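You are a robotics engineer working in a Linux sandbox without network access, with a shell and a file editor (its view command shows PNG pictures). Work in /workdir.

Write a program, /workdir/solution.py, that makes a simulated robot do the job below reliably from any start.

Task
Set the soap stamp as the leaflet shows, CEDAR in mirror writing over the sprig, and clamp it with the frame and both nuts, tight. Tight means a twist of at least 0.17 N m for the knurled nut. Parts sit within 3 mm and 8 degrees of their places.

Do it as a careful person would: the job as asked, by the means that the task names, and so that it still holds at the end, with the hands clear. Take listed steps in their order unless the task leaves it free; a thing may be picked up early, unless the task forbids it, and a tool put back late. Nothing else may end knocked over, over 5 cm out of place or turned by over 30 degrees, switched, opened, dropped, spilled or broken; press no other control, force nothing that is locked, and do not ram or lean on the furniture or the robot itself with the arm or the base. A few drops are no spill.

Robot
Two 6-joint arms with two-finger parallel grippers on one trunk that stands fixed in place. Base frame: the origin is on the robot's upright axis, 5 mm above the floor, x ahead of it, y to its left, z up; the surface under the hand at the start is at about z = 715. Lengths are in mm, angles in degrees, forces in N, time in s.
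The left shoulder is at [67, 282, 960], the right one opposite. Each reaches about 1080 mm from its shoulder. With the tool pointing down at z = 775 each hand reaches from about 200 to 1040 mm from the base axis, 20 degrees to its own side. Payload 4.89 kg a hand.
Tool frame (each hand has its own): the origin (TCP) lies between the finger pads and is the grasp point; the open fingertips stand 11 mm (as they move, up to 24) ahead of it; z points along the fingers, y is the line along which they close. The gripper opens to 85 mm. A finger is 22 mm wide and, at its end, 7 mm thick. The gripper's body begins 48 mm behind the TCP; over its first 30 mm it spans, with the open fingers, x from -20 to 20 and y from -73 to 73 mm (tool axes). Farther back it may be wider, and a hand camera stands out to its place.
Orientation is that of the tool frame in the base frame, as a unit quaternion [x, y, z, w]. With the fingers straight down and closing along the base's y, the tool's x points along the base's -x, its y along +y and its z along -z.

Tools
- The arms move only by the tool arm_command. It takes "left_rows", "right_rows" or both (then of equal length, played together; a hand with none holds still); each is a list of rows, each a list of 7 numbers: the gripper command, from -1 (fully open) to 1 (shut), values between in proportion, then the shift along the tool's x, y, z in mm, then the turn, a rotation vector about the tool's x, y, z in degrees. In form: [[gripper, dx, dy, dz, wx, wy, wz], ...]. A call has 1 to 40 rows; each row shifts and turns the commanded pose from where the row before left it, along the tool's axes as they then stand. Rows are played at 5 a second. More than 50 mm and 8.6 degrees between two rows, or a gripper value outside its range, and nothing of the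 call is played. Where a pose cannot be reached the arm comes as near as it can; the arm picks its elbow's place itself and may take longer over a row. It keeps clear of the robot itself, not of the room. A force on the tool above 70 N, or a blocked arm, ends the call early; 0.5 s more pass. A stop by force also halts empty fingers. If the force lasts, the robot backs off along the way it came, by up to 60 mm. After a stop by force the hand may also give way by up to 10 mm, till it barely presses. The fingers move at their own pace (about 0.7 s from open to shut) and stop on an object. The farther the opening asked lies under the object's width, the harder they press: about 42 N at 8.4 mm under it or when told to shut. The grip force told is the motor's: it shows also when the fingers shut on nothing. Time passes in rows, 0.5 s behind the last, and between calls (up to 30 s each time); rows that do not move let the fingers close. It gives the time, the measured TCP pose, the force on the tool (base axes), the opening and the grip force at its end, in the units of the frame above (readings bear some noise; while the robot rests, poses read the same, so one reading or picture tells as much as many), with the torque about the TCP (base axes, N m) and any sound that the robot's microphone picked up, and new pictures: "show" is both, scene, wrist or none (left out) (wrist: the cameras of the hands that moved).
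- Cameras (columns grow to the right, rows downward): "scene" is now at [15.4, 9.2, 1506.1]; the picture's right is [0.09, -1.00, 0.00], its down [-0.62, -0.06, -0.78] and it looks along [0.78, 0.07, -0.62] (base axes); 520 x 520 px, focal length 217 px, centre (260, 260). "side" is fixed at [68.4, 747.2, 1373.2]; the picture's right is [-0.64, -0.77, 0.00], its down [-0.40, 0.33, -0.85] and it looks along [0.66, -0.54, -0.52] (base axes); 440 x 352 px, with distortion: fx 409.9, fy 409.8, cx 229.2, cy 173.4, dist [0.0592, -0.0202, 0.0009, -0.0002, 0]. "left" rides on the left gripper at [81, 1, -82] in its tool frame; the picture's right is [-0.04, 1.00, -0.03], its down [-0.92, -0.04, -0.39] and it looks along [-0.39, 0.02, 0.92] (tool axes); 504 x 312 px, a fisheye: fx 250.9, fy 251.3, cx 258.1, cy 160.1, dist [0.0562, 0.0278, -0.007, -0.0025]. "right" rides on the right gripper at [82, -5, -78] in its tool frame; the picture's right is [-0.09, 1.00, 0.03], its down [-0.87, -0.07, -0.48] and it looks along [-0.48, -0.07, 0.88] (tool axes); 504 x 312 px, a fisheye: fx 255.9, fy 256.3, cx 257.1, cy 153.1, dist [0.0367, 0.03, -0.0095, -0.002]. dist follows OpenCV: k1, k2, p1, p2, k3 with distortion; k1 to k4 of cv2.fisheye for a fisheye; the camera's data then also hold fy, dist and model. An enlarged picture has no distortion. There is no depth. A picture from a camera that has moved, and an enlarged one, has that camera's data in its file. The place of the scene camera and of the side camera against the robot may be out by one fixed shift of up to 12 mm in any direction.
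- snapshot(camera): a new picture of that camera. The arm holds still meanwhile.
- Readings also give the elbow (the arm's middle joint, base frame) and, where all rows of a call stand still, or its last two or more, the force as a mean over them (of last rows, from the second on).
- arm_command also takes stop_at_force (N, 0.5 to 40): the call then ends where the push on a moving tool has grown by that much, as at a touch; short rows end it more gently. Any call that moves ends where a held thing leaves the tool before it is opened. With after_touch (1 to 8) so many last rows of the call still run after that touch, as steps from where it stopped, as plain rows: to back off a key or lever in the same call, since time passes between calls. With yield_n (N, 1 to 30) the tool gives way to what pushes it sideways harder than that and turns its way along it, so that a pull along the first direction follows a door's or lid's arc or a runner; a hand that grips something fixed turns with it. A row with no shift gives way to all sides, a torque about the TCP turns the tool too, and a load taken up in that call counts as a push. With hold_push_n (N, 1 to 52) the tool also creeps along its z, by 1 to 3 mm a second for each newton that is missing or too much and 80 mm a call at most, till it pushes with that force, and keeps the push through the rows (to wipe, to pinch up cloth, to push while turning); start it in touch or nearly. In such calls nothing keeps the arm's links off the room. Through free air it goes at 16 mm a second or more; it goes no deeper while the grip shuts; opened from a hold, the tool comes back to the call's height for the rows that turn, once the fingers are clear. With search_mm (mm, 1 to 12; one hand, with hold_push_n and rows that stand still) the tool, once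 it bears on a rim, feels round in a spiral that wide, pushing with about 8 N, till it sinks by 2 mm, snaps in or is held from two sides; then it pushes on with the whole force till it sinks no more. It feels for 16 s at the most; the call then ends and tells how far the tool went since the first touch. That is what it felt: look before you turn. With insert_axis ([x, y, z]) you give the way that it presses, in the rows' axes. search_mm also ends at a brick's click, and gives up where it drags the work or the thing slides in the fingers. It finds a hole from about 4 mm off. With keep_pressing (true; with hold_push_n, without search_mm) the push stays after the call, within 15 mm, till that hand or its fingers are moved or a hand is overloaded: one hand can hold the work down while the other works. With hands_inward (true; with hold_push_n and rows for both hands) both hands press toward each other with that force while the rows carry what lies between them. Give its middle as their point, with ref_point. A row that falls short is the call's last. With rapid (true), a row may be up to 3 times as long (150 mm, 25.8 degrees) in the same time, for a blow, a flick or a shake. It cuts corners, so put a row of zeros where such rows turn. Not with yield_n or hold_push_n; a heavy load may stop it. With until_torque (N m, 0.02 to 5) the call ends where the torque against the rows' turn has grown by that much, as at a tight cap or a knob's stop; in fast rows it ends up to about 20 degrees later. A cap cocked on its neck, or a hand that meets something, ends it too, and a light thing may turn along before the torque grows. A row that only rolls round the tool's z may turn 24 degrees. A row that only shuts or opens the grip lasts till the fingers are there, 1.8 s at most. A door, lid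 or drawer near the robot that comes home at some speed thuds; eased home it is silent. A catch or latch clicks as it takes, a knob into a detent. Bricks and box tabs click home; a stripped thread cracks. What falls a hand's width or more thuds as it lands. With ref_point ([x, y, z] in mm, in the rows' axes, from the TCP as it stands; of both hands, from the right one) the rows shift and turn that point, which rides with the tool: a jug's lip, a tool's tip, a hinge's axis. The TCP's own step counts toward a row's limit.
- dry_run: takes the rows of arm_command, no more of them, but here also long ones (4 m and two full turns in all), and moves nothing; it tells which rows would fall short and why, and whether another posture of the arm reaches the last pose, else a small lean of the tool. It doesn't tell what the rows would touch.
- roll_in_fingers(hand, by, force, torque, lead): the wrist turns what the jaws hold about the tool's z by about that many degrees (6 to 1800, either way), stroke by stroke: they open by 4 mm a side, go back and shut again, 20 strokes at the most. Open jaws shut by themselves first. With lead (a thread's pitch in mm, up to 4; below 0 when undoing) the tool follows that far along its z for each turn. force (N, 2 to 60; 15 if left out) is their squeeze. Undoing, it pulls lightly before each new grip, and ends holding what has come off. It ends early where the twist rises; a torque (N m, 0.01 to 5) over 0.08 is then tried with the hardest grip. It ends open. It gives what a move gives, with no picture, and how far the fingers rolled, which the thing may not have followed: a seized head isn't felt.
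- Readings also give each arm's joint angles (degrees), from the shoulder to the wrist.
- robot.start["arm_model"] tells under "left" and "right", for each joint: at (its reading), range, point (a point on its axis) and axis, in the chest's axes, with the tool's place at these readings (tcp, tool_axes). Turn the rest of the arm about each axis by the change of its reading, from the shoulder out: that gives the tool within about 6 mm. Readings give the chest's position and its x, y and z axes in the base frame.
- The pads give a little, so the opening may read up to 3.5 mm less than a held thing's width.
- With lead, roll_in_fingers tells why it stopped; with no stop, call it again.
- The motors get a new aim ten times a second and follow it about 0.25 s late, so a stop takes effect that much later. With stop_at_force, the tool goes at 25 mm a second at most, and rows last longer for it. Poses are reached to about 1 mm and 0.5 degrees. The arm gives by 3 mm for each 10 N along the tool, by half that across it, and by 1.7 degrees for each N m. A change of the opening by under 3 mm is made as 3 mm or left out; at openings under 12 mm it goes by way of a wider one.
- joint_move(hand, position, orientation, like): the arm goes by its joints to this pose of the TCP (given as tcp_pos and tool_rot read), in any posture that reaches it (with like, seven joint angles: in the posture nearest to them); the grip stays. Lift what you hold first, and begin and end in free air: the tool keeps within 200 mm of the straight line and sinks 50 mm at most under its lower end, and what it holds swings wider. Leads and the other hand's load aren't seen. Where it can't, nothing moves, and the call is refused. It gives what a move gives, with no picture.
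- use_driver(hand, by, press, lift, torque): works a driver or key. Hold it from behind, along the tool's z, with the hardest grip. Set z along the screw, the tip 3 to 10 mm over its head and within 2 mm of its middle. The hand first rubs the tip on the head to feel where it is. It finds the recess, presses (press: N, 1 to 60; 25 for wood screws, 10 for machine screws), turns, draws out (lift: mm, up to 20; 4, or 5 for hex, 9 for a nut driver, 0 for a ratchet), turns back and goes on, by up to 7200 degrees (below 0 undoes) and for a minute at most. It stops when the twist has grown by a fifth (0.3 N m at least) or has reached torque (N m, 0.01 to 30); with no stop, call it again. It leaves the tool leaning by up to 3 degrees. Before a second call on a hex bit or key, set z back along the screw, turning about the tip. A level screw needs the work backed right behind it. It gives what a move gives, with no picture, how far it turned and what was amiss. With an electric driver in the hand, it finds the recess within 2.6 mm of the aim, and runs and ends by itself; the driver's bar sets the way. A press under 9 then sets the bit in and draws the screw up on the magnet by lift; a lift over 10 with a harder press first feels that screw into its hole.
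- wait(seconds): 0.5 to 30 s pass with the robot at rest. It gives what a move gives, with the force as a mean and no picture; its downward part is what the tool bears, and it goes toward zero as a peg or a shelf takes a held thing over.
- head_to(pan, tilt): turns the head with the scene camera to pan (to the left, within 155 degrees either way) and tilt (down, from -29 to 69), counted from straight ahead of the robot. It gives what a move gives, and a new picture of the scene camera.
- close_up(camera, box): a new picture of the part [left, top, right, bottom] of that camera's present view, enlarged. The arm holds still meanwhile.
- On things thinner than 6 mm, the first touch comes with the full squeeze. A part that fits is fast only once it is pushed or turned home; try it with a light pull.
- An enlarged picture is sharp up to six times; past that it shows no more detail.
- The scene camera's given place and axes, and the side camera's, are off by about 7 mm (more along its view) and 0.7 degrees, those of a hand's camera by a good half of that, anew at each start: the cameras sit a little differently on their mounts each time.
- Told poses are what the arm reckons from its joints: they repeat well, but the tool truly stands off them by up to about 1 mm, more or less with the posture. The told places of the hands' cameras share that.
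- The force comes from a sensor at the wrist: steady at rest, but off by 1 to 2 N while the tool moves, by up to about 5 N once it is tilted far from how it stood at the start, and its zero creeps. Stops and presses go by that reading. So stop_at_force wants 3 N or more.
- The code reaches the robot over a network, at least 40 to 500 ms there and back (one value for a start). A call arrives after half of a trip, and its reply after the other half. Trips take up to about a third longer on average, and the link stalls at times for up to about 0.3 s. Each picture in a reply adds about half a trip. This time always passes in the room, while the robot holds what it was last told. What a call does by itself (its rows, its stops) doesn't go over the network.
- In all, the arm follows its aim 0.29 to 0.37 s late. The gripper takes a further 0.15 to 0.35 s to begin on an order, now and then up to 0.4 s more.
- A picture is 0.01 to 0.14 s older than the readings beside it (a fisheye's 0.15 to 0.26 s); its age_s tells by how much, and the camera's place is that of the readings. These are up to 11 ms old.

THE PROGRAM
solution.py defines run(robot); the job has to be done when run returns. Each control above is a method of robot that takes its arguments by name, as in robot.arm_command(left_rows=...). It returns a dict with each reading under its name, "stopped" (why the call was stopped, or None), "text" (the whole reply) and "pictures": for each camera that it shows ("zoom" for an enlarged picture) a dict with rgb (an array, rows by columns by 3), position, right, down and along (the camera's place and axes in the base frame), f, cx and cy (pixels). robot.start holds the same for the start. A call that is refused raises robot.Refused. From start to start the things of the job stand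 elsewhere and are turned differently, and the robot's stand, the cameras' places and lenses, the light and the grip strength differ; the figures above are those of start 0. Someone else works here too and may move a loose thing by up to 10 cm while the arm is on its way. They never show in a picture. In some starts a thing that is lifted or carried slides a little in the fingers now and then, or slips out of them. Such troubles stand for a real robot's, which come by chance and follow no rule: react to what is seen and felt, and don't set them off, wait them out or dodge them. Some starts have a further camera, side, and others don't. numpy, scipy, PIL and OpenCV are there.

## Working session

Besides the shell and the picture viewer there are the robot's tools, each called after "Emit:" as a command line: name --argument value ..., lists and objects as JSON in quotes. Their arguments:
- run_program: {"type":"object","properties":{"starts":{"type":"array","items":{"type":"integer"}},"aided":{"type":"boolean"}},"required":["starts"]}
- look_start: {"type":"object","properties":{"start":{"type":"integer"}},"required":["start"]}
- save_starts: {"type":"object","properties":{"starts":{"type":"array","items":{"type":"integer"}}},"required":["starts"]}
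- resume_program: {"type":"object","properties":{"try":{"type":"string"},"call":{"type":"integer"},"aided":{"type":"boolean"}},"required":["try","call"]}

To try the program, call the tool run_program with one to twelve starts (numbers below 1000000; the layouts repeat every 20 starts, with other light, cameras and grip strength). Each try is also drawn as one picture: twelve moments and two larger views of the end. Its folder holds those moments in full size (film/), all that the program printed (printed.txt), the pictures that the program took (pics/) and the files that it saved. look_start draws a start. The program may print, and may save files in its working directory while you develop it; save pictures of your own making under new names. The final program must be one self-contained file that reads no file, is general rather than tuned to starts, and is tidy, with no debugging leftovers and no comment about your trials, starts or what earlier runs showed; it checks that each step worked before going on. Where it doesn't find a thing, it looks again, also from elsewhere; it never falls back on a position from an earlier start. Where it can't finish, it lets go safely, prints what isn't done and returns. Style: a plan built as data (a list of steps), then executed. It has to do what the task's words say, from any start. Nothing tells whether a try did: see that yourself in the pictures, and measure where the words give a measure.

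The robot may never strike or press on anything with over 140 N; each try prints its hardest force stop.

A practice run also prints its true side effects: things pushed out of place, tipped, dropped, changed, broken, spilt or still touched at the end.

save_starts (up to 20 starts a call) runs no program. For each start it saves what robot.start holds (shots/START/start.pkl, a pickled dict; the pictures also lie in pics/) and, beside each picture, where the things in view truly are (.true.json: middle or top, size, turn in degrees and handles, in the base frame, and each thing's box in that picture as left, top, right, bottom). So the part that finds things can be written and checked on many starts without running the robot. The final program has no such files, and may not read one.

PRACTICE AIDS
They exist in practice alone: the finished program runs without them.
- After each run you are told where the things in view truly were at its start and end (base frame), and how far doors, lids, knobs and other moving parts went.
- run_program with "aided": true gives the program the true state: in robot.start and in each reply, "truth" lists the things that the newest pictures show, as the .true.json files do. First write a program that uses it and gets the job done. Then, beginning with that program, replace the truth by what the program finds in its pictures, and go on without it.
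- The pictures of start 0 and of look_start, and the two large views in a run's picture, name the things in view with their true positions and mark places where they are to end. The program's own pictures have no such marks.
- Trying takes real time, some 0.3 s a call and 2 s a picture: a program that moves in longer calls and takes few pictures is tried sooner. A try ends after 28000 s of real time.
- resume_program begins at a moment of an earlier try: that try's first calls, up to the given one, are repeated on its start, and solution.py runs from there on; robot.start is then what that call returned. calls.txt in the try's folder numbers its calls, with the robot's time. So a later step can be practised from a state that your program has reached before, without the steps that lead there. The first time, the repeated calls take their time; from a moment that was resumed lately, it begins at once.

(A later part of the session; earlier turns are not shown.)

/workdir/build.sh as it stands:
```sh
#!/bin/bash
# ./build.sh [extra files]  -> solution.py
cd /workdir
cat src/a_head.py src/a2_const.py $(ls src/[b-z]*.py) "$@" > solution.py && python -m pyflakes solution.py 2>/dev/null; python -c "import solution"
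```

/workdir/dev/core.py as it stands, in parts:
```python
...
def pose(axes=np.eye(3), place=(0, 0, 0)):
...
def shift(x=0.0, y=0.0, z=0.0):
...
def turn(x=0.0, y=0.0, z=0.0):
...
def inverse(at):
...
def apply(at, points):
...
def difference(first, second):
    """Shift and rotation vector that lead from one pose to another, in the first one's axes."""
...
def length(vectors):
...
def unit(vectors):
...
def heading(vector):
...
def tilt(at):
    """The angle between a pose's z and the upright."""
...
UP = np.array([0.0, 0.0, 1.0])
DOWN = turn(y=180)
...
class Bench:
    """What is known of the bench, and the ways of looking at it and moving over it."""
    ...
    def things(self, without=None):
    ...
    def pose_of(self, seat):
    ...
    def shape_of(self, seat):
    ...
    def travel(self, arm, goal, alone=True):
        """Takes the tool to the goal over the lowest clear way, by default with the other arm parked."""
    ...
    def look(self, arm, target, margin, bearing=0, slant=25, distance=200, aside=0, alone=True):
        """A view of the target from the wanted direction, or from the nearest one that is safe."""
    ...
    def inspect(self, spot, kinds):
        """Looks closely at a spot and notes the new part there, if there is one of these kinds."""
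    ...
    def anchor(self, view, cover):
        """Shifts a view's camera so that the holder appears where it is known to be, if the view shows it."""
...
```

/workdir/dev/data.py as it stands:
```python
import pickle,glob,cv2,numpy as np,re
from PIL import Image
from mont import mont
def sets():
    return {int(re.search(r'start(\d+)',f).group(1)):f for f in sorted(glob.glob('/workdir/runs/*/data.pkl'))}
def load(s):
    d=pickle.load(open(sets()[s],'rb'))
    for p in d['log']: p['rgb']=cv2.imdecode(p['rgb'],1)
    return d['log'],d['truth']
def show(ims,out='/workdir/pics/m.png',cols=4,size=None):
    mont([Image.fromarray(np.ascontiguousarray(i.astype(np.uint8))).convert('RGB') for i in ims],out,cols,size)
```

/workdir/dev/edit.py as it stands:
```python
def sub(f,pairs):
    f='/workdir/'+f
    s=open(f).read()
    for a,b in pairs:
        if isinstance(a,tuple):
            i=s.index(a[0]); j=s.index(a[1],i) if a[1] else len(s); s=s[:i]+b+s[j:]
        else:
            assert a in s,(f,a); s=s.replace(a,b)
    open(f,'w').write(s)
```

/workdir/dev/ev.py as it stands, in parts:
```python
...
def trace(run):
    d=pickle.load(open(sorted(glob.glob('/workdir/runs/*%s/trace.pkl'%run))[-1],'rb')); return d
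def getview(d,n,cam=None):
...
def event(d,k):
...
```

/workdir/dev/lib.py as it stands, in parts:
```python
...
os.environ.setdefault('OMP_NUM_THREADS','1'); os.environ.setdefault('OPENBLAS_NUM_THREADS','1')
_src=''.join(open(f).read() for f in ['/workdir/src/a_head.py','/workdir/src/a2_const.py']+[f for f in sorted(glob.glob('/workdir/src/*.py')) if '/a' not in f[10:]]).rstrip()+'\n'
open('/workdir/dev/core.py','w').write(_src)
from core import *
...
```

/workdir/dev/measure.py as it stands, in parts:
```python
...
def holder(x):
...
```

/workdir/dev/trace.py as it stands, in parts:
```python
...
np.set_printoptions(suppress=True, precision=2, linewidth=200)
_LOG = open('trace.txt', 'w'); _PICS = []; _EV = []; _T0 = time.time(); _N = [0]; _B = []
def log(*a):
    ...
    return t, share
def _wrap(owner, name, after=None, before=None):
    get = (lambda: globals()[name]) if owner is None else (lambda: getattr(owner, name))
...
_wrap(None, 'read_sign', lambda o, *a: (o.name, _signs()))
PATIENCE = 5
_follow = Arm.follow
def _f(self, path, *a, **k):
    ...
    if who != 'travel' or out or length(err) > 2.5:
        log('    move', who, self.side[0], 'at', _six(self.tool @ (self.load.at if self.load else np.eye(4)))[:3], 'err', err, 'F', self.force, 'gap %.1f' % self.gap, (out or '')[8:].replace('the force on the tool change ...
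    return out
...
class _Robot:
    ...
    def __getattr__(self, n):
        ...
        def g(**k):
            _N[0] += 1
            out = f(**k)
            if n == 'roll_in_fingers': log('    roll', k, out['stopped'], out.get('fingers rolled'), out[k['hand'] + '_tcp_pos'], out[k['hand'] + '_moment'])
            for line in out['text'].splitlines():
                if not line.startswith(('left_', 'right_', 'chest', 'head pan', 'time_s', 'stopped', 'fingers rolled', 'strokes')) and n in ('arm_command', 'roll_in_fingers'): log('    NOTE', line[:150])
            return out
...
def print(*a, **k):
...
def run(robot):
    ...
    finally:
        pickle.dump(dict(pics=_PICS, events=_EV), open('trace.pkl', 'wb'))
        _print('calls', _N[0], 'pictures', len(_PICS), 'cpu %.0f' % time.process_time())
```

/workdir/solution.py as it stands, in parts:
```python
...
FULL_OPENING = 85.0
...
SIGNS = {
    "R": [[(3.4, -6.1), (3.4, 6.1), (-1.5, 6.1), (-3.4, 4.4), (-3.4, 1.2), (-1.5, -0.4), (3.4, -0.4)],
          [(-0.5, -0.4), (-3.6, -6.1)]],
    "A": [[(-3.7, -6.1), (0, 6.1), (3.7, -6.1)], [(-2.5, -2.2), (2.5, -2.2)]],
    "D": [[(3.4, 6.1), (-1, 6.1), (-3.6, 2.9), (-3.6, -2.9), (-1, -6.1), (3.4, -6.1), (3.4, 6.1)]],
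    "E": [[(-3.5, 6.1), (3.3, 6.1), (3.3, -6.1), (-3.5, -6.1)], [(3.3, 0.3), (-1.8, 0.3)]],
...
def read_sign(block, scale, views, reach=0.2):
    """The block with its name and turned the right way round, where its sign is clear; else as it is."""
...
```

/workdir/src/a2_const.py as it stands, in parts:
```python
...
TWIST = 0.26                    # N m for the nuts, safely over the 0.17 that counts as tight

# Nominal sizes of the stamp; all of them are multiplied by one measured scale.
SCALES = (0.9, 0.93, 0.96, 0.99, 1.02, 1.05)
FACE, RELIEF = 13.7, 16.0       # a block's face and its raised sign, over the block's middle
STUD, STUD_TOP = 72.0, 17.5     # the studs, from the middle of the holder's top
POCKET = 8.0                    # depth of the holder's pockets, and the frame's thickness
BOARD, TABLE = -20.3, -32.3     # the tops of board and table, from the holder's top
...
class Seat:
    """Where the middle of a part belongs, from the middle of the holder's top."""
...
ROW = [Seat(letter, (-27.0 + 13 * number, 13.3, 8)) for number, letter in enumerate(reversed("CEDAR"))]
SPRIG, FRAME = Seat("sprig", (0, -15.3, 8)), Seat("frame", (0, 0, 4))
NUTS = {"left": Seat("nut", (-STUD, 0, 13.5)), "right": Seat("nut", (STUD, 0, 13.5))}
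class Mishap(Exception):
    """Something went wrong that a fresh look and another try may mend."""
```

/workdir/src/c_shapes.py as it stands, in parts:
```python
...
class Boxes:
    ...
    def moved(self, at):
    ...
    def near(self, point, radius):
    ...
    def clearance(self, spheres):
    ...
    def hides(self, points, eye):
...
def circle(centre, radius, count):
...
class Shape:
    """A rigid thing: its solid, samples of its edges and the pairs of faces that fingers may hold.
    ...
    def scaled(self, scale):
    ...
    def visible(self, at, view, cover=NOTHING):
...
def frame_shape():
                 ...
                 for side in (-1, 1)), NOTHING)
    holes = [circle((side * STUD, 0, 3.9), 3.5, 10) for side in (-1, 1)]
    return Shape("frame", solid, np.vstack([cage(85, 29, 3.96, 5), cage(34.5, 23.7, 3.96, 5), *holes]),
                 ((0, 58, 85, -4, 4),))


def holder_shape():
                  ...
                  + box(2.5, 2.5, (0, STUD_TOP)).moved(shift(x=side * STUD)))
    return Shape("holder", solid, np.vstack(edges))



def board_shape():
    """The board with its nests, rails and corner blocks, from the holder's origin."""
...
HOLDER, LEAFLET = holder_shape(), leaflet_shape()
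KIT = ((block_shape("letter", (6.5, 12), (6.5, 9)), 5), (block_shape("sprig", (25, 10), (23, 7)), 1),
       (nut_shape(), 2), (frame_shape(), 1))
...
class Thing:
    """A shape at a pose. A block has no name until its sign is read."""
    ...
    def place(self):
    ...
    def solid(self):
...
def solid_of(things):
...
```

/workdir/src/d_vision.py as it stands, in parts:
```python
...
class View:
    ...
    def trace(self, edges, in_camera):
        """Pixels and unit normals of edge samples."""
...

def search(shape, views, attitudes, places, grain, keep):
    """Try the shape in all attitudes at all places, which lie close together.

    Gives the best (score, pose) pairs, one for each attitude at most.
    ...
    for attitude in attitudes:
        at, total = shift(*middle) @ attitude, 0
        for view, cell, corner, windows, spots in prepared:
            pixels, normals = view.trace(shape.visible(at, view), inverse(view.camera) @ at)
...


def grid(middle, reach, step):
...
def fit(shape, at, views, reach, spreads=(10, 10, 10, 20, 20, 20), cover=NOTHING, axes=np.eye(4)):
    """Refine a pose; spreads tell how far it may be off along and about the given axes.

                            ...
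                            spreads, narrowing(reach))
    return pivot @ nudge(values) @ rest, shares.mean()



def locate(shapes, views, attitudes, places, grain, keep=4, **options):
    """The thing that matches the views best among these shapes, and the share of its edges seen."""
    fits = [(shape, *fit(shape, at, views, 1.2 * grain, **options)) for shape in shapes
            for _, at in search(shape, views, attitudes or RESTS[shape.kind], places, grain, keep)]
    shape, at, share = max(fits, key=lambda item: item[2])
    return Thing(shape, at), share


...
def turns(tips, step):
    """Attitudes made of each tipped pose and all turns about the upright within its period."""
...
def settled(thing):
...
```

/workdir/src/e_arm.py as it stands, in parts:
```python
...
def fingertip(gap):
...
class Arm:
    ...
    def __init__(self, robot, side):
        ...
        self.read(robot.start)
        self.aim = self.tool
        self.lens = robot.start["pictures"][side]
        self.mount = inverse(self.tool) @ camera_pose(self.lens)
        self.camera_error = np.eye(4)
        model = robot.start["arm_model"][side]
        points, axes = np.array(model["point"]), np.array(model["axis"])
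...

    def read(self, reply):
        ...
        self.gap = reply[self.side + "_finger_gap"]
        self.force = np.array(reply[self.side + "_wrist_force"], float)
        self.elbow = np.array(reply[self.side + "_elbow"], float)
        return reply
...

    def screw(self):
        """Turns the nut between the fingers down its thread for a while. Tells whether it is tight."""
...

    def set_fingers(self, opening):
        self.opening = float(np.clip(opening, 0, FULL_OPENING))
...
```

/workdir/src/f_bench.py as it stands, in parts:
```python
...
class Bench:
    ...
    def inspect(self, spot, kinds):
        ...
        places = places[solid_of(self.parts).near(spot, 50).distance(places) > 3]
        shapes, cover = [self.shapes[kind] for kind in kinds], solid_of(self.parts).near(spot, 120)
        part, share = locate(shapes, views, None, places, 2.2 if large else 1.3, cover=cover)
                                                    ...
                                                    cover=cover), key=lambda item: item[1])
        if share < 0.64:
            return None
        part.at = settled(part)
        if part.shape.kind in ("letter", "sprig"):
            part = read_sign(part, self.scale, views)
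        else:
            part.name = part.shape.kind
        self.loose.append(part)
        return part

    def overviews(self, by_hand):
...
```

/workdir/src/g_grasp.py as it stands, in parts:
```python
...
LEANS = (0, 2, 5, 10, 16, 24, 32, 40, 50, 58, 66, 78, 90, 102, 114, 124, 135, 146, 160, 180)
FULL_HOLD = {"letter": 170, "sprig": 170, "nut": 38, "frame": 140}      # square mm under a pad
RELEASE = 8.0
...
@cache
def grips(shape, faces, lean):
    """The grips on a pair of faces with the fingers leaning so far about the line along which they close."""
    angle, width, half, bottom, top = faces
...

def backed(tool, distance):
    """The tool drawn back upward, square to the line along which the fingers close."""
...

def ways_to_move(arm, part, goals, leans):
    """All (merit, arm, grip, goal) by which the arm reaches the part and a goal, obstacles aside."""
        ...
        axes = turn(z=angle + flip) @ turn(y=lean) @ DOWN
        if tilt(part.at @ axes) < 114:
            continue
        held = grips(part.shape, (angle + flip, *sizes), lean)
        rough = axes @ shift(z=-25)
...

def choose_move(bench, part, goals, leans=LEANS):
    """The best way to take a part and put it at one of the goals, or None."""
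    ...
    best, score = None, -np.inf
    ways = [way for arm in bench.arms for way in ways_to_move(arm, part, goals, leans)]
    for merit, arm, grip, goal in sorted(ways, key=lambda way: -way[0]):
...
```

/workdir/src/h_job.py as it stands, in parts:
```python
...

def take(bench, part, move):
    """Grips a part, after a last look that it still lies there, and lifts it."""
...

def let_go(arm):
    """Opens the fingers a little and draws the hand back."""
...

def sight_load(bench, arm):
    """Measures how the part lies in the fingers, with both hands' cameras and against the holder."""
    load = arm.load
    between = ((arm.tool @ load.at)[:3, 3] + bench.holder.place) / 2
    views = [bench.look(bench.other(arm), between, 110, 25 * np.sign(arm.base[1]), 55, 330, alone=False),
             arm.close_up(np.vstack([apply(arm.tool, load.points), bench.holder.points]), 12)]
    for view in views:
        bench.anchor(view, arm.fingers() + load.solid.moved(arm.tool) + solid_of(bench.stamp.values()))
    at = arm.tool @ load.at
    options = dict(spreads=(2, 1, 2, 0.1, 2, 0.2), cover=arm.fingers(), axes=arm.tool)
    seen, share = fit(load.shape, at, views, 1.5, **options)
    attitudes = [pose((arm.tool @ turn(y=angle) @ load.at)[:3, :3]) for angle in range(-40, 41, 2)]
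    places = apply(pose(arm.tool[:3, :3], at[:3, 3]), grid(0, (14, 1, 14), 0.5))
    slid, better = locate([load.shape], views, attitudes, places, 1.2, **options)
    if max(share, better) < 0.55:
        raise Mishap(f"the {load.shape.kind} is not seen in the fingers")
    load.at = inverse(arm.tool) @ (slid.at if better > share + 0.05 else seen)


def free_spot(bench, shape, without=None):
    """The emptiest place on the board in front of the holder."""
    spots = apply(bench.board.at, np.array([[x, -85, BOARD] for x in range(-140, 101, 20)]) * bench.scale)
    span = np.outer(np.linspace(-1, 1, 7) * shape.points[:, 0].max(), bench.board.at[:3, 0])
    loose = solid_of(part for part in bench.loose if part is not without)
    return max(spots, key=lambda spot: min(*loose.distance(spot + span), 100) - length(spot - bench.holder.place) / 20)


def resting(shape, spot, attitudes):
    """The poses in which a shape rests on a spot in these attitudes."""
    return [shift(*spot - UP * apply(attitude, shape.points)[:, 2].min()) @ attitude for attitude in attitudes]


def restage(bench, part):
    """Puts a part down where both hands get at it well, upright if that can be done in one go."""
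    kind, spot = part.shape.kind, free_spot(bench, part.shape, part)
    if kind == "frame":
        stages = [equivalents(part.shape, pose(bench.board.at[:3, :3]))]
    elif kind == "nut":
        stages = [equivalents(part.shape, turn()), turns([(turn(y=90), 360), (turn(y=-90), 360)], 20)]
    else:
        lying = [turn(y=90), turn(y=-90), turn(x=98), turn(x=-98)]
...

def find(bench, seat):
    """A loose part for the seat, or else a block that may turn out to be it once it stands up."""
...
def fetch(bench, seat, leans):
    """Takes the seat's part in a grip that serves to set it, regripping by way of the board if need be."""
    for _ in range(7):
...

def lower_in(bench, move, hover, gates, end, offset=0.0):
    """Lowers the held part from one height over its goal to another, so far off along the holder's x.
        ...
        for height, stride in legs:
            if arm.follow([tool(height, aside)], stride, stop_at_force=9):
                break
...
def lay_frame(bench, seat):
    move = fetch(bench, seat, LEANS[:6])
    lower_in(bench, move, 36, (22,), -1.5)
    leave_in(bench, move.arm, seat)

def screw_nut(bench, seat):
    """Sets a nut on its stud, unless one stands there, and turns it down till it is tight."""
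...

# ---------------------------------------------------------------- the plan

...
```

View /workdir/pics/m.png

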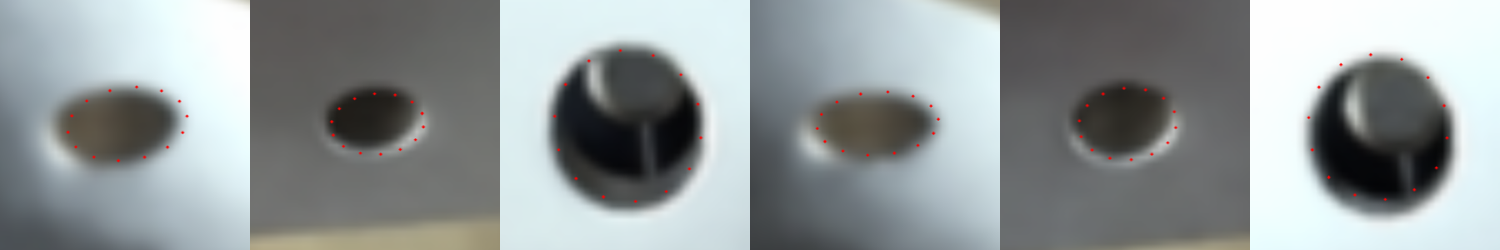

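```bash
cd /workdir/dev; python3 - <<'E'
from edit import sub
sub('src/c_shapes.py',[("circle((side * STUD, 0, 3.9), 3.5, 10)","circle((side * STUD, 0, z), 3.75, 10)"),
("for side in (-1, 1)]\n    return Shape(\"frame\"","for side in (-1, 1) for z in (-3.96, 3.96)]\n    return Shape(\"frame\""),
("np.vstack(edges))\n\n\n\ndef board_shape","np.vstack(edges))\n\n\ndef board_shape")])
sub('src/d_vision.py',[("shares.mean()\n\n\n\ndef locate","shares.mean()\n\n\ndef locate")])
sub('src/e_arm.py',[
("""                self.aim = self.tool
                return reply["stopped"]
""","""                self.aim = self.tool
                if self.load and "left the tool" in reply["stopped"]:
                    self.lose_load()
                return reply["stopped"]
"""),
(("    def screw(self):","    def set_fingers"),'''    def lose_load(self):
        kind, self.load = self.load.shape.kind, None
        raise Mishap(f"the {kind} slipped out of the fingers")

    def screw(self, angle):
        """Turns the nut between the fingers down its thread, by this angle at most. Tells whether it is tight."""
        reply = self.read(self.robot.roll_in_fingers(hand=self.side, by=angle, force=20, torque=TWIST, lead=PITCH))
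        self.aim, self.opening = self.tool, self.gap
        return "torque asked" in (reply["stopped"] or "")

'''),
("""        self.force = np.array(reply[self.side + "_wrist_force"], float)\n""",""),
])
sub('src/a2_const.py',[("\n# Nominal sizes","PITCH = 1.0                     # of the studs' thread\n\n# Nominal sizes")])
sub('src/g_grasp.py',[
("FULL_HOLD =","SKEWS = (0, 5, 10, 16)\nFULL_HOLD ="),
(("@cache\ndef grips","def backed"),'''def hand_axes(angle, lean, skew):
    """The tool's axes on a pair of faces. It leans about the closing line; a skew tips that line for more reach."""
    return turn(z=angle) @ turn(y=lean) @ DOWN @ turn(x=skew)


@cache
def grips(shape, faces, lean, skew):
    """The grips on a pair of faces that hold enough of them and touch the part nowhere else."""
    angle, width, half, bottom, top = faces
    pads = shift(z=(bottom + top) / 2) @ hand_axes(angle, lean, skew)
    both = [grid([0, y, 0], (half - 0.25, 0, (top - bottom) / 2 - 0.25), 0.5) for y in (-width / 2, width / 2)]
    across, _, along = apply(inverse(hand_axes(0, lean, skew)), both).T
    hand = hand_spheres(width + 0.6 + (top - bottom + 6) * np.radians(abs(skew)))
    hand = np.vstack([hand + [x, 0, 2, 0] for x in (-2, 2)])
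    sides = range(-60, 61, 10) if shape.kind == "frame" else range(-10, 11, 2)
    if shape.kind == "nut" and min(abs(lean), 180 - abs(lean)) <= 10:
        sides = [0]
    found = []
    for side, depth in itertools.product(sides, np.arange(-6, 14, 1.5 if top - bottom > 15 else 0.75)):
        area = 0.25 * np.sum((np.abs(across - side) < 11) & (along < depth) & (along > depth - 36), 0).min()
        hold, tool = min(area / FULL_HOLD[shape.kind], 1), pads @ shift(side, 0, depth - fingertip(width))
        if hold > 0.33 and shape.solid.moved(inverse(tool)).clearance(hand) > 0:
            found.append(Grip(tool, width, 1.2 * hold - 0.02 * abs(side)))
    return found


'''),
(("def ways_to_move","        if tilt(part.at @ axes)"),'''def ways_to_move(arm, part, goals, slants):
    """All (merit, arm, grip, goal) by which the arm reaches the part and a goal, obstacles aside."""
    for (angle, *sizes), flip, slant in itertools.product(part.shape.faces, (0, 180), slants):
        axes = hand_axes(angle + flip, *slant)
'''),
("(angle + flip, *sizes), lean)","(angle + flip, *sizes), *slant)"),
("def choose_move(bench, part, goals, leans=LEANS):","def choose_move(bench, part, goals, leans, skew=0):"),
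("    ways = [way for arm in bench.arms for way in ways_to_move(arm, part, goals, leans)]",
 "    slants = list(itertools.product({*leans, *np.negative(leans)}, {skew, -skew}))\n    ways = [way for arm in bench.arms for way in ways_to_move(arm, part, goals, slants)]"),
])
sub('src/h_job.py',[
(("def take(","def let_go"),'''FLAT = turns([(turn(), 360), (turn(x=180), 360)], 20)
ON_EDGE = turns([(turn(y=90), 360), (turn(y=-90), 360)], 20)
LYING = ON_EDGE + turns([(turn(x=98), 360), (turn(x=-98), 360)], 20)
BLOCK_STAGES = (turns([(turn(), 360)], 20), [attitude for attitude in LYING if attitude[0, 2] < -0.7], LYING, FLAT)
# The attitudes in which a part is put down for a new grip, the most useful ones first.
STAGES = {"letter": BLOCK_STAGES, "sprig": BLOCK_STAGES, "nut": (FLAT, ON_EDGE), "frame": (FLAT,)}


def straddle(bench, part, move):
    """Brings the open fingers round a part, after a last look that it still lies there."""
    arm = move.arm
    bench.travel(arm, arm.within_reach(backed(part.at @ move.grip.tool, 40)))
    view = arm.close_up(part.points, 10)
    cover = arm.fingers() + solid_of(bench.things(without=part)).near(part.place, 100)
    part.at, share = fit(part.shape, part.at, [view], 2, (1, 1, 0.03, 0.03, 0.03, 0.5), cover)
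    if share < 0.58:
        raise Mishap(f"the {part.shape.kind} is no longer where it was")
    tool = part.at @ move.grip.tool
    arm.set_fingers(move.opening)
    for distance, stride in ((22, 4), (0, 2)):
        if arm.follow([backed(tool, distance)], stride, stop_at_force=6):
            break
    if length(difference(arm.tool, tool)[:3]) > 3:
        raise Mishap(f"the fingers did not get round the {part.shape.kind}")


def take(bench, part, move):
    """Grips a loose part and lifts it."""
    arm, grip = move.arm, move.grip
    straddle(bench, part, move)
    arm.set_fingers(grip.width - 10)
    if not -4.5 < arm.gap - grip.width < 2:
        raise Mishap(f"the fingers did not shut squarely on the {part.shape.kind}")
    bench.loose.remove(part)
    miss = difference(arm.tool, part.at @ grip.tool)[:3] * [1, 0, 1]
    arm.load = Thing(part.shape, shift(*miss) @ inverse(grip.tool), part.name)
    arm.follow([arm.within_reach(backed(arm.tool, 25))], stride=5, pause=0)
    check_hold(move)


def check_hold(move):
    if move.arm.gap < move.grip.width - 5:
        move.arm.lose_load()


'''),
(("def sight_load","def find("),'''def sight_load(bench, arm):
    """Measures how the part lies in the fingers, with both hands' cameras and against the holder."""
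    load, other, fingers = arm.load, bench.other(arm), arm.fingers()
    at, points = arm.tool @ load.at, apply(arm.tool, load.points)
    between, cover = (at[:3, 3] + bench.holder.place) / 2, fingers + load.solid.moved(arm.tool)

    def insight(bearing):
        eye = other.camera_at(other.viewpoint(between, heading(between - other.base) + bearing, 55, 330))[:3, 3]
        rays = unit(np.array([eye, arm.camera_at(arm.tool)[:3, 3]]) - at[:3, 3])
        return np.mean(~cover.hides(points, eye)) * length(np.cross(*rays))

    bearing = max(np.array([-15, 5, 25, 45]) * np.sign(arm.base[1]), key=insight)
    views = [bench.look(other, between, 110, bearing, 55, 330, alone=False),
             arm.close_up(np.vstack([points, bench.holder.points]), 12)]
    at = arm.tool @ load.at
    views = [bench.anchor(view, cover + solid_of(bench.stamp.values())) for view in views
             if view is views[1] or len(load.shape.visible(at, view, fingers)) > 18]
    options = dict(spreads=(2, 1, 2, 0.1, 2, 0.2), cover=fingers, axes=arm.tool)
    seen, share = fit(load.shape, at, views, 1.5, **options)
    attitudes = [pose((arm.tool @ turn(y=angle) @ load.at)[:3, :3]) for angle in range(-40, 41, 2)]
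    places = apply(pose(arm.tool[:3, :3], at[:3, 3]), grid(0, (14, 1, 14), 0.5))
    slid, better = locate([load.shape], views, attitudes, places, 1.2, **options)
    if max(share, better) < 0.55:
        raise Mishap(f"the {load.shape.kind} is not seen in the fingers")
    load.at = inverse(arm.tool) @ (slid.at if better > share + 0.05 else seen)


def free_spot(bench, without=None):
    """The emptiest place on the table in front of the board, where both arms reach well."""
    spots = apply(bench.table, [[x, -220, 0] for x in range(-160, 161, 20)])
    loose = solid_of(part for part in bench.loose if part is not without)
    return spots[np.argmax(np.minimum(loose.distance(spots), 150) - np.abs(spots[:, 1]) / 20)]


def resting(shape, spot, attitudes):
    """The poses in which a shape rests on a spot in these attitudes."""
    return [shift(*spot - UP * apply(attitude, shape.points)[:, 2].min()) @ attitude for attitude in attitudes]


def put_down(bench, arm, tool):
    """Carries the held part over a place, lowers it till it touches and lets go."""
    bench.travel(arm, shift(z=18) @ tool)
    arm.follow([shift(z=-16) @ tool], stride=1, stop_at_force=4)
    let_go(arm)


def restage(bench, part):
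    """Puts a part down where both hands get at it well, the right way up if that can be done in one go."""
    kind, spot = part.shape.kind, free_spot(bench, part)
    moves = (choose_move(bench, part, resting(part.shape, spot + 0.8 * skew * UP, attitudes), LEANS, skew)
             for skew in SKEWS for attitudes in STAGES[kind])
    move = next(filter(None, moves), None)
    if not move:
        raise Mishap(f"no grip gets at the {kind}")
    take(bench, part, move)
    put_down(bench, move.arm, move.goal @ move.grip.tool)
    if not bench.inspect(move.goal[:3, 3], [kind]):
        raise Mishap(f"the {kind} did not stay where it was put down")


'''),
("regripping by way of the board","regripping by way of the table"),
("def lower_in(bench, move, hover, gates, end, offset=0.0):","def lower_in(bench, move, hover, gates, end, offset=0.0, push=9):"),
("stride, stop_at_force=9)","stride, stop_at_force=push)"),
("lower_in(bench, move, 36, (22,), -1.5)","lower_in(bench, move, 36, (22,), -1.5, push=5.5)"),
(("def screw_nut","# ---------------------------------------------------------------- the plan"),'''def start_nut(bench, seat):
    """Gets the fingers round a nut on the seat's stud, setting one there unless it stands there already."""
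    if seat in bench.stamp:
        nut = bench.stamp[seat]
        nut.at = shift(z=nut.place[2] - bench.pose_of(seat)[2, 3]) @ bench.pose_of(seat)
        move = choose_move(bench, nut, [nut.at], LEANS[:3])
        if not move:
            raise Mishap("no grip gets at the nut on its stud")
        straddle(bench, nut, move)
    else:
        move = fetch(bench, seat, LEANS[:3])
        rise = (STUD_TOP - POCKET) * bench.scale
        lower_in(bench, move, rise + 14, (rise,), rise - 3.7)
        move.arm.load = None
    return move


def screw_nut(bench, seat):
    """Starts a nut on its stud and turns it down, with the fingertips just clear of the frame, till it is tight."""
    move = start_nut(bench, seat)
    arm, width = move.arm, move.grip.width
    tips = arm.spheres(arm.tool, width)[:, 2].min()
    deep = shift(z=bench.holder.place[2] + POCKET * bench.scale + 3 - tips) @ arm.tool
    arm.screw(360)
    for _ in range(8):
        arm.set_fingers(width + RELEASE)
        arm.follow([deep], stride=1.5, stop_at_force=5)
        if arm.screw(540):
            break
    else:
        raise Mishap("the nut does not tighten")
    leave_in(bench, arm, seat)
    if bench.stamp[seat].place[2] > bench.pose_of(seat)[2, 3] + 1.5:
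        raise Mishap("the nut binds before it is down")


'''),
])
sub('dev/trace.py',[("'F', self.force, ","'F', _F[self.side], "),("            out = f(**k)\n","            out = f(**k)\n            for s in ('left', 'right'): _F[s] = np.array(out.get(s + '_wrist_force', _F.get(s)))\n"),
("_LOG = open","_F = {}; _LOG = open"),
("and n in ('arm_command', 'roll_in_fingers'): log","and 'joints allow' not in line and n in ('arm_command', 'roll_in_fingers'): log"),
("log('    roll', k,","log('    roll', k['by'],"),
("PATIENCE = 5","PATIENCE = 9"),
("def _wrap(owner","""_cm = choose_move; _ST = []
def choose_move(b, p, *a):
    _ST.append(dict(call=_N[0], scale=b.scale, holder=b.holder.at, leaflet=b.leaflet.at, loose=[(t.shape.kind, t.at, t.name) for t in b.loose],
                    stamp=[(s.name, s.place, t.at) for s, t in b.stamp.items()]))
    return _cm(b, p, *a)
def _wrap(owner"""),
("events=_EV)","events=_EV, states=_ST)"),
])
E
cat > offline.py <<'E'
from lib import *
import json
class Fake:
    class Refused(Exception): pass
    def __init__(s,n): s.start=pickle.load(open('/workdir/shots/%d/start.pkl'%(n%20),'rb'))
def make(n,scale,holder,leaflet):
    b=Bench(Fake(n)); b.scale=scale; b.holder=Thing(HOLDER.scaled(scale),holder)
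    b.shapes={s.kind:s.scaled(scale) for s,_ in KIT}
    b.board=Thing(board_shape().scaled(scale),holder); b.table=holder@shift(z=TABLE*scale)
    b.leaflet=Thing(LEAFLET,leaflet); return b
def from_events(run):
    f=sorted(glob.glob('/workdir/runs/*%s/trace.pkl'%run))[-1]; d=pickle.load(open(f,'rb')); ev=d['events']
    a=[e for e in ev if e['who']=='anchor'][0]; s=a['edges'][:,0].max()/90
    b=make(int(re.search(r'start(\d+)',f).group(1)),s,a['start'],[e for e in ev if e['kind']=='leaflet'][-1]['at'])
    for e in ev:
        if e['who'] in('take','straddle'): break
        if e['who']=='inspect' and e['share']>=0.64:
            t=Thing(b.shapes[e['kind']],e['at'],e['kind']); t.at=settled(t)
            b.loose=[p for p in b.loose if length(p.place-t.place)>8]+[t]
    return b
def from_state(run,call):
    f=sorted(glob.glob('/workdir/runs/*%s/trace.pkl'%run))[-1]; st=[s for s in pickle.load(open(f,'rb'))['states'] if s['call']==call][0]
    b=make(int(re.search(r'start(\d+)',f).group(1)),st['scale'],st['holder'],st['leaflet'])
    b.loose=[Thing(b.shapes[k],at,n) for k,at,n in st['loose']]
    b.stamp={Seat(n,p):Thing(b.shape_of(Seat(n,p)),at,n) for n,p,at in st['stamp']}
    return b
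SEATS=[*ROW,SPRIG,FRAME,*NUTS.values()]
def fill(b,seat): b.stamp={s:Thing(b.shape_of(s),b.pose_of(s),s.name) for s in SEATS[:SEATS.index(seat)]}
def tell(m,p): return '%s %s m%.2f sp %d/%d'%(m.arm.side[0],difference(DOWN,m.grip.tool).round(),m.grip.merit,m.arm.posture(p.at@m.grip.tool)[1],m.arm.posture(m.goal@m.grip.tool)[1])
def route(b,p,seat,verbose=False):
    leans={'letter':LEANS[:7],'sprig':LEANS[:7],'frame':LEANS[:6],'nut':LEANS[:3]}[p.shape.kind]; out=[]; keep=p.at
    for _ in range(5):
        m=(tilt(p.at)<45 or p.shape.kind in('nut','frame')) and choose_move(b,p,equivalents(p.shape,b.pose_of(seat)),leans)
        if m: out.append('SET'+verbose*(' '+tell(m,p))); break
        spot=free_spot(b,p)
        for skew,(i,att) in itertools.product(SKEWS,enumerate(STAGES[p.shape.kind])):
            m=choose_move(b,p,resting(p.shape,spot+.8*skew*UP,att),LEANS,skew)
            if m: break
        if not m: out.append('NONE'); break
        out.append('st%d/sk%d'%(i,skew)+verbose*(' '+tell(m,p))); p.at=shift(z=-.8*skew)@m.goal; p.at=settled(p)
    p.at=keep; return out
E
cat > t9.py <<'E'
from offline import *
for run,kinds in (('011_start7',['frame','nut']),('011_start13',['frame','nut']),('011_start1',['lying','sprig','frame']),('011_start10',['nut'])):
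    b=from_events(run)
    for p in list(b.loose):
        k=p.shape.kind
        if k in kinds or ('lying' in kinds and k=='letter' and tilt(p.at)>45):
            seat={'frame':FRAME,'sprig':SPRIG,'nut':NUTS['right'],'letter':ROW[0]}[k]; fill(b,seat); t=time.time()
            print(run,k,round(tilt(p.at)),route(b,p,seat,True),'%.0fs'%(time.time()-t),flush=True)
E
timeout 570 python3 t9.py
```

```text
011_start7 frame 0 ['st0/sk0 r [ 16.   0. -20.   0. -40.   0.] m0.40 sp 5/294', 'SET l [ -0.   0. -19.   0.   0.   0.] m0.96 sp 224/50'] 12s
011_start7 nut 0 ['st0/sk0 r [  -0.   -0.  -22.   -0.   -0. -180.] m0.77 sp 50/150', 'SET l [  -0.   -0.  -22.   -0.   -0. -140.] m0.77 sp 224/19'] 47s
011_start7 nut 0 ['st0/sk0 r [ -0.   0. -22.   0.   0. 160.] m0.77 sp 55/150', 'SET l [  -0.   -0.  -22.   -0.   -0. -160.] m0.77 sp 224/19'] 35s
011_start13 frame 0 ['st0/sk0 r [  6.   0. -20.   0. -16.   0.] m0.50 sp 18/237', 'SET l [  0.   0. -20.   0.   0.   0.] m0.74 sp 177/23'] 18s
011_start13 nut 0 ['st0/sk0 r [  -0.   -0.  -22.   -0.   -0. -160.] m0.77 sp 71/169', 'SET l [  -1.   -2.  -23.   -5.   -3. -120.] m0.61 sp 199/16'] 41s
011_start13 nut 0 ['st0/sk0 r [  -0.   -0.  -22.   -0.   -0. -180.] m0.77 sp 115/169', 'SET l [  -2.   -1.  -23.   -6.   -2. -140.] m0.61 sp 199/16'] 38s
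011_start1 frame 0 ['SET r [  -6.   -0.  -20.  -25.   -0. -178.] m0.60 sp 58/7'] 7s
011_start1 letter 90 ['st1/sk0 l [ 21.   0.  -7.  -0. -90.  -0.] m1.01 sp 28/193', 'st0/sk0 r [  21.    0.  -15.   76.    0. -163.] m0.68 sp 338/173', 'SET l [  -0.   -0.  -23.   -0.   -0. -180.] m1.20 sp 191/24'] 5s
011_start1 sprig 163 ['NONE'] 11s
011_start10 nut 0 ['SET r [  -0.   -0.  -22.   -0.   -0. -140.] m0.77 sp 278/103'] 7s
011_start10 nut 90 ['st0/sk0 r [-18.   0. -17.   0.  66.   0.] m0.50 sp 436/200', 'SET r [  -0.   -0.  -22.   -0.   -0. -100.] m0.77 sp 207/103'] 57s
```

```bash
cd /workdir/dev; python3 -c "
import json;d=json.load(open('/workdir/shots/1/pics/000_scene.true.json'));print([t for t in (d if isinstance(d,list) else d.get('things')) if 'sprig' in t['name'] or 'holder' in t['name']])"; python3 ev.py 011_start1 18 cols=3 size=420; grep -B1 ev17 ../runs/011_start1/trace.txt | head -2
```

```text
[{'name': 'sprig block', 'centre': [776.0, -231.0, 744.0], 'size': [49.0, 20.0, 32.0], 'yaw': -34.0, 'tilt': 19, 'foot_top_z': [721.0, 767.0], 'box': [319, 282, 329, 296]}, {'name': 'type holder', 'centre': [881.0, 46.0, 752.0], 'size': [178.0, 75.0, 38.0], 'yaw': -83.0, 'tilt': 0, 'foot_top_z': [734.0, 771.0], 'box': [236, 261, 278, 277]}]
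  71  286     NOTE right joints allow a turn about the tool's z of: [250.0, -100.0]
  72  291   locate inspect sprig 0.52 [ 262.06 -131.59  -29.94  -76.74  161.04   12.61] ev17
```

View /workdir/pics/m.png

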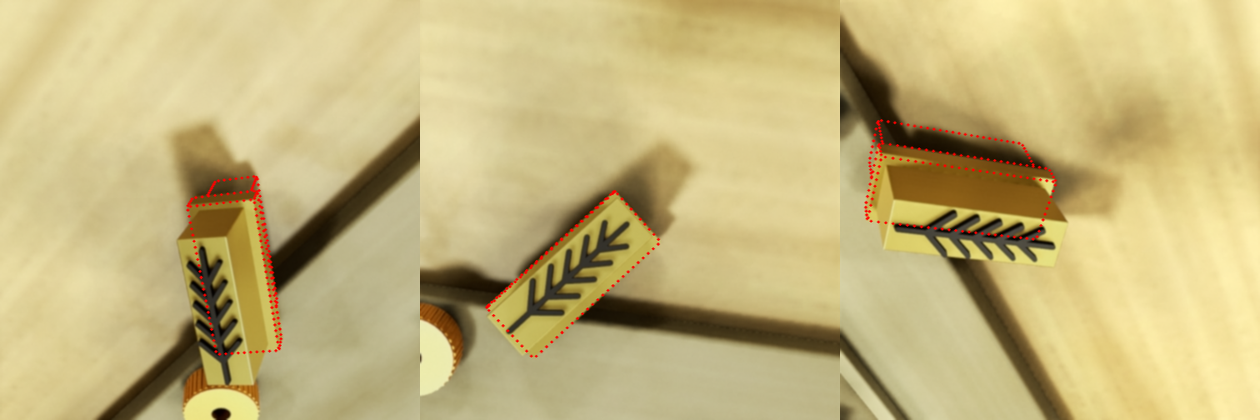

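```bash
cd /workdir/dev; python3 - <<'E'
from edit import sub
sub('src/d_vision.py',[
('''def search(shape, views, attitudes, places, grain, keep):
    """Try the shape in all attitudes at all places, which lie close together.
''','''def search(shape, views, attitudes, places, grain, keep, floor=0.0):
    """Tries the shape in all attitudes at all places, which lie close together, but never under the floor.
'''),
("""        at, total = shift(*middle) @ attitude, 0
""","""        at = shift(*middle) @ attitude
        total = np.minimum(places[:, 2] + (shape.points @ attitude[2, :3]).min() - floor, 0)
"""),
("def locate(shapes, views, attitudes, places, grain, keep=4, **options):","def locate(shapes, views, attitudes, places, grain, keep=4, floor=0.0, **options):"),
("places, grain, keep)]\n    shape, at","places, grain, keep, floor)]\n    shape, at"),
])
sub('src/f_bench.py',[
(("        shapes, cover = [self.shapes[kind]","        if share < 0.64"),'''        shapes = [self.shapes[kind] for kind in kinds]
        options = dict(floor=self.table[2, 3] - 4, cover=solid_of(self.parts).near(spot, 120))
        part, share = locate(shapes, views, None, places, 2.2 if large else 1.3, 6, **options)
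        if 0.42 < share < 0.7:
            part, share = max((part, share), locate(shapes, views, ANY_WAY, places[::4], 2, 16, **options),
                              key=lambda item: item[1])
'''),
])
E
cat > t10.py <<'E'
"""re-run inspect offline: t10.py RUN [max share]"""
from offline import *
from ev import trace,event
def inspects(run):
    d=trace(run); last=None
    for l in open(sorted(glob.glob('/workdir/runs/*%s/trace.txt'%run))[-1]):
        m=re.search(r"inspect \(array\((\[.*?\])\), (\[.*\])\)",l)
        if m: last=(np.array(eval(m.group(1))),eval(m.group(2)))
        m=re.search(r"locate inspect (\w+) ([\d.]+).*ev(\d+)",l)
        if m and last: yield d,int(m.group(3)),float(m.group(2)),last; last=None
if __name__=='__main__':
  for run in sys.argv[2:]:
    b=from_events(run)
    for d,k,sh,(spot,kinds) in inspects(run):
        if not .42<sh<float(sys.argv[1]): continue
        _,at,views,cover,e=event(d,k); it=iter(views); b.look=lambda *a:next(it)
        b.loose=[Thing(Shape('x',cover,HOLDER.edges),np.eye(4))]; b.stamp={}
        import core; ol=core.locate; res=[]
        core.locate=lambda *a,**kw:(res.append(ol(*a,**kw)),res[-1])[1]
        t=time.time(); p=b.inspect(apply(b.holder.at,spot),kinds); core.locate=ol
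        print(run,k,sh,spot.round(),[round(r[1],2) for r in res],p and (p.shape.kind,p.name,round(tilt(p.at)),difference(b.holder.at,p.at)[:3]),'%.0fs'%(time.time()-t),flush=True)
E
(timeout 560 python3 t10.py 0.7 011_start1 011_start6 011_start8 011_start10 > /tmp/a.txt &  timeout 560 python3 t10.py 0.7 011_start18 011_start19 011_start2 011_start3 011_start7 > /tmp/b.txt; wait); cat /tmp/a.txt /tmp/b.txt | sed 's/np.float64//g'
```

```text
Traceback (most recent call last):
  File "/workdir/dev/t10.py", line 2, in <module>
    from offline import *
  File "/workdir/dev/offline.py", line 1, in <module>
    from lib import *
  File "/workdir/dev/lib.py", line 9, in <module>
    def draw(view,items,z=1,cover=NOTHING):
                                  ^^^^^^^
NameError: name 'NOTHING' is not defined
```

```bash
cd /workdir/dev; sed -i "s|^open('/workdir/dev/core.py','w').write(_src)|if open('/workdir/dev/core.py').read()!=_src: open('/workdir/dev/core.py','w').write(_src)|" lib.py; python3 -c "import lib"; grep -h "locate inspect" ../runs/011_*/trace.txt | awk '{print $6}' | sort -n | head -40 | tr '\n' ' '; (timeout 560 python3 t10.py 0.72 011_start1 011_start6 011_start8 011_start10 > /tmp/a.txt &  timeout 560 python3 t10.py 0.75 011_start18 011_start19 011_start2 011_start3 011_start7 > /tmp/b.txt; wait); cat /tmp/a.txt /tmp/b.txt | sed 's/np.float64//g'
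```

```text
0.18 0.19 0.21 0.23 0.23 0.24 0.26 0.27 0.27 0.27 0.27 0.28 0.28 0.29 0.30 0.30 0.31 0.31 0.31 0.31 0.39 0.43 0.44 0.45 0.45 0.46 0.46 0.48 0.49 0.49 0.50 0.51 0.52 0.53 0.54 0.59 0.60 0.63 0.63 0.63 011_start1 17 0.52 [ 249. -154.  -19.] [(0.42), (0.84)] ('sprig', 'sprig', 19, array([ 262.41, -136.33,   -9.53])) 25s
011_start1 73 0.5 [ 249. -154.  -19.] [(0.5), (0.85)] ('sprig', 'sprig', 19, array([ 262.52, -136.51,   -9.82])) 24s
011_start1 79 0.45 [ 78. 154. -19.] [(0.45), (0.4)] None 14s
011_start1 133 0.44 [ 249. -154.  -19.] [(0.5), (0.83)] ('sprig', 'sprig', 19, array([ 262.49, -136.73,   -9.66])) 25s
011_start1 143 0.6 [177. -34.  -2.] [(0.6), (0.43)] None 10s
011_start1 157 0.43 [ 249. -154.  -19.] [(0.47), (0.81)] ('sprig', 'sprig', 19, array([ 262.34, -136.68,   -9.54])) 24s
011_start1 162 0.46 [ 78. 154. -19.] [(0.46), (0.39)] None 14s
011_start1 216 0.46 [ 249. -154.  -19.] [(0.46), (0.8)] ('sprig', 'sprig', 19, array([ 262.34, -136.9 ,   -9.41])) 24s
011_start1 226 0.53 [177. -34.  -2.] [(0.53), (0.5)] None 10s
011_start1 237 0.45 [ 249. -154.  -19.] [(0.45), (0.8)] ('sprig', 'sprig', 19, array([ 262.27, -136.85,   -9.33])) 11s
011_start1 242 0.49 [177. -34.  -2.] [(0.49), (0.42)] None 10s
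011_start6 16 0.54 [384. -61.  -5.] [(0.88)] ('sprig', 'sprig', 20, array([399.88, -42.15,  -8.96])) 3s
011_start6 33 0.49 [384. -61.  -5.] [(0.86)] ('sprig', 'sprig', 20, array([399.7 , -42.08,  -8.75])) 3s
011_start10 112 0.71 [  0. -80.  -7.] [(0.71)] ('nut', 'nut', 90, array([ -2.5 , -79.34,  -8.25])) 1s
011_start10 136 0.71 [  1. -83.  -5.] [(0.71)] ('nut', 'nut', 90, array([ -0.64, -80.  ,  -8.23])) 1s
```

```bash
cd /workdir; grep "locate inspect" runs/01[01]_*/trace.txt | sed 's/  */ /g; s|runs/||; s|/trace.txt:||' | awk '$7>=0.55 && $7<0.74' | cut -c1-120; ./build.sh dev/trace.py; python3 -c "import ast;ast.parse(open('solution.py').read())"; grep -n "free_spot" src/*.py
```

```text
010_start0 59 328 locate inspect letter 0.70 [-227.33 75.55 -4.32 0.24 0.11 123.05] ev15
010_start0 59 347 locate inspect letter 0.70 [-227.33 75.56 -4.3 -0.09 0.23 -56.94] ev16
010_start0 71 408 locate inspect letter 0.72 [-382.49 80.33 -4.04 0.32 0.1 -138.89] ev18
010_start0 97 506 locate inspect letter 0.70 [-196.4 113.6 -4.26 0.66 -0.04 -120.76] ev22
010_start5 432 1773 locate inspect letter 0.57 [-296.52 41.92 -16.78 -40.15 71.81 102.56] ev108
010_start5 498 2005 locate inspect letter 0.56 [-66.94 -29.9 -5.49 116.41 108.03 50.06] ev118
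010_start5 571 2308 locate inspect letter 0.55 [-296.33 42.06 -17.11 -41.2 70.44 101.18] ev131
010_start5 637 2528 locate inspect letter 0.55 [-66.67 -29.97 -4.94 -96.4 104.59 -19.61] ev141
011_start1 72 318 locate inspect sprig 0.65 [ 263.34 -129.69 -31.33 -151.26 -70.33 -16.19] ev18
011_start1 540 1946 locate inspect sprig 0.64 [ 263.34 -130.29 -31.4 -151.97 -70.55 -14.77] ev134
011_start1 600 2156 locate inspect sprig 0.60 [ 192.09 -17.57 -21.66 -76.87 -162.72 -1.04] ev143
011_start1 895 3149 locate inspect sprig 0.63 [ 263.63 -129.85 -31.51 -69.5 150.84 19.18] ev217
011_start1 955 3346 locate inspect sprig 0.63 [204.62 -55.54 -22.78 -2.74 107.29 141.85] ev227
011_start10 381 1567 locate inspect nut 0.71 [ -2.5 -79.33 -8.28 19.3 118.16 116.61] ev112
011_start10 423 1724 locate inspect nut 0.73 [ -0.56 -79.69 -8.4 18.5 118.32 117.19] ev124
011_start10 464 1867 locate inspect nut 0.71 [ -0.63 -80.01 -8.25 19.16 118.38 116.58] ev136
011_start13 255 1069 locate inspect sprig 0.73 [ -0.13 -78.82 -4.04 -0.24 -0.7 -153.1 ] ev78
011_start17 59 246 locate inspect letter 0.72 [-172.23 42.98 -3.64 0.43 1.79 179.9 ] ev15
011_start17 79 317 locate inspect letter 0.70 [-187.02 94.02 -3.43 -0.11 0.55 138.75] ev18
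src/h_job.py:84:def free_spot(bench, without=None):
src/h_job.py:105:    kind, spot = part.shape.kind, free_spot(bench, part)
src/h_job.py:268:            bench.travel(arm, shift(*free_spot(bench, arm.load.shape) + 30 * UP - lowest) @ arm.tool)
```

```bash
cd /workdir/dev; python3 - <<'E'
from edit import sub
sub('src/h_job.py',[
(("            bench.travel(arm, shift(*free_spot(bench, arm.load.shape)","            let_go(arm)\n\n\ndef recover"),'''            put_down(bench, arm, shift(*free_spot(bench) - lowest) @ arm.tool)
        elif arm.opening < FULL_OPENING:
''')])
sub('src/f_bench.py',[
(("        if share < 0.64:","        self.loose.append(part)"),'''        part.at = settled(part)
        if part.shape.kind in ("letter", "sprig"):
            part = read_sign(part, self.scale, views)
        else:
            part.name = part.shape.kind
        if share < (0.55 if part.name in SIGNS else 0.64):
            return None
''')])
E
cd ..; ./build.sh dev/trace.py; python3 -m pyflakes solution.py 2>&1 | head -5
```

```text
python3.13: No module named pyflakes
```

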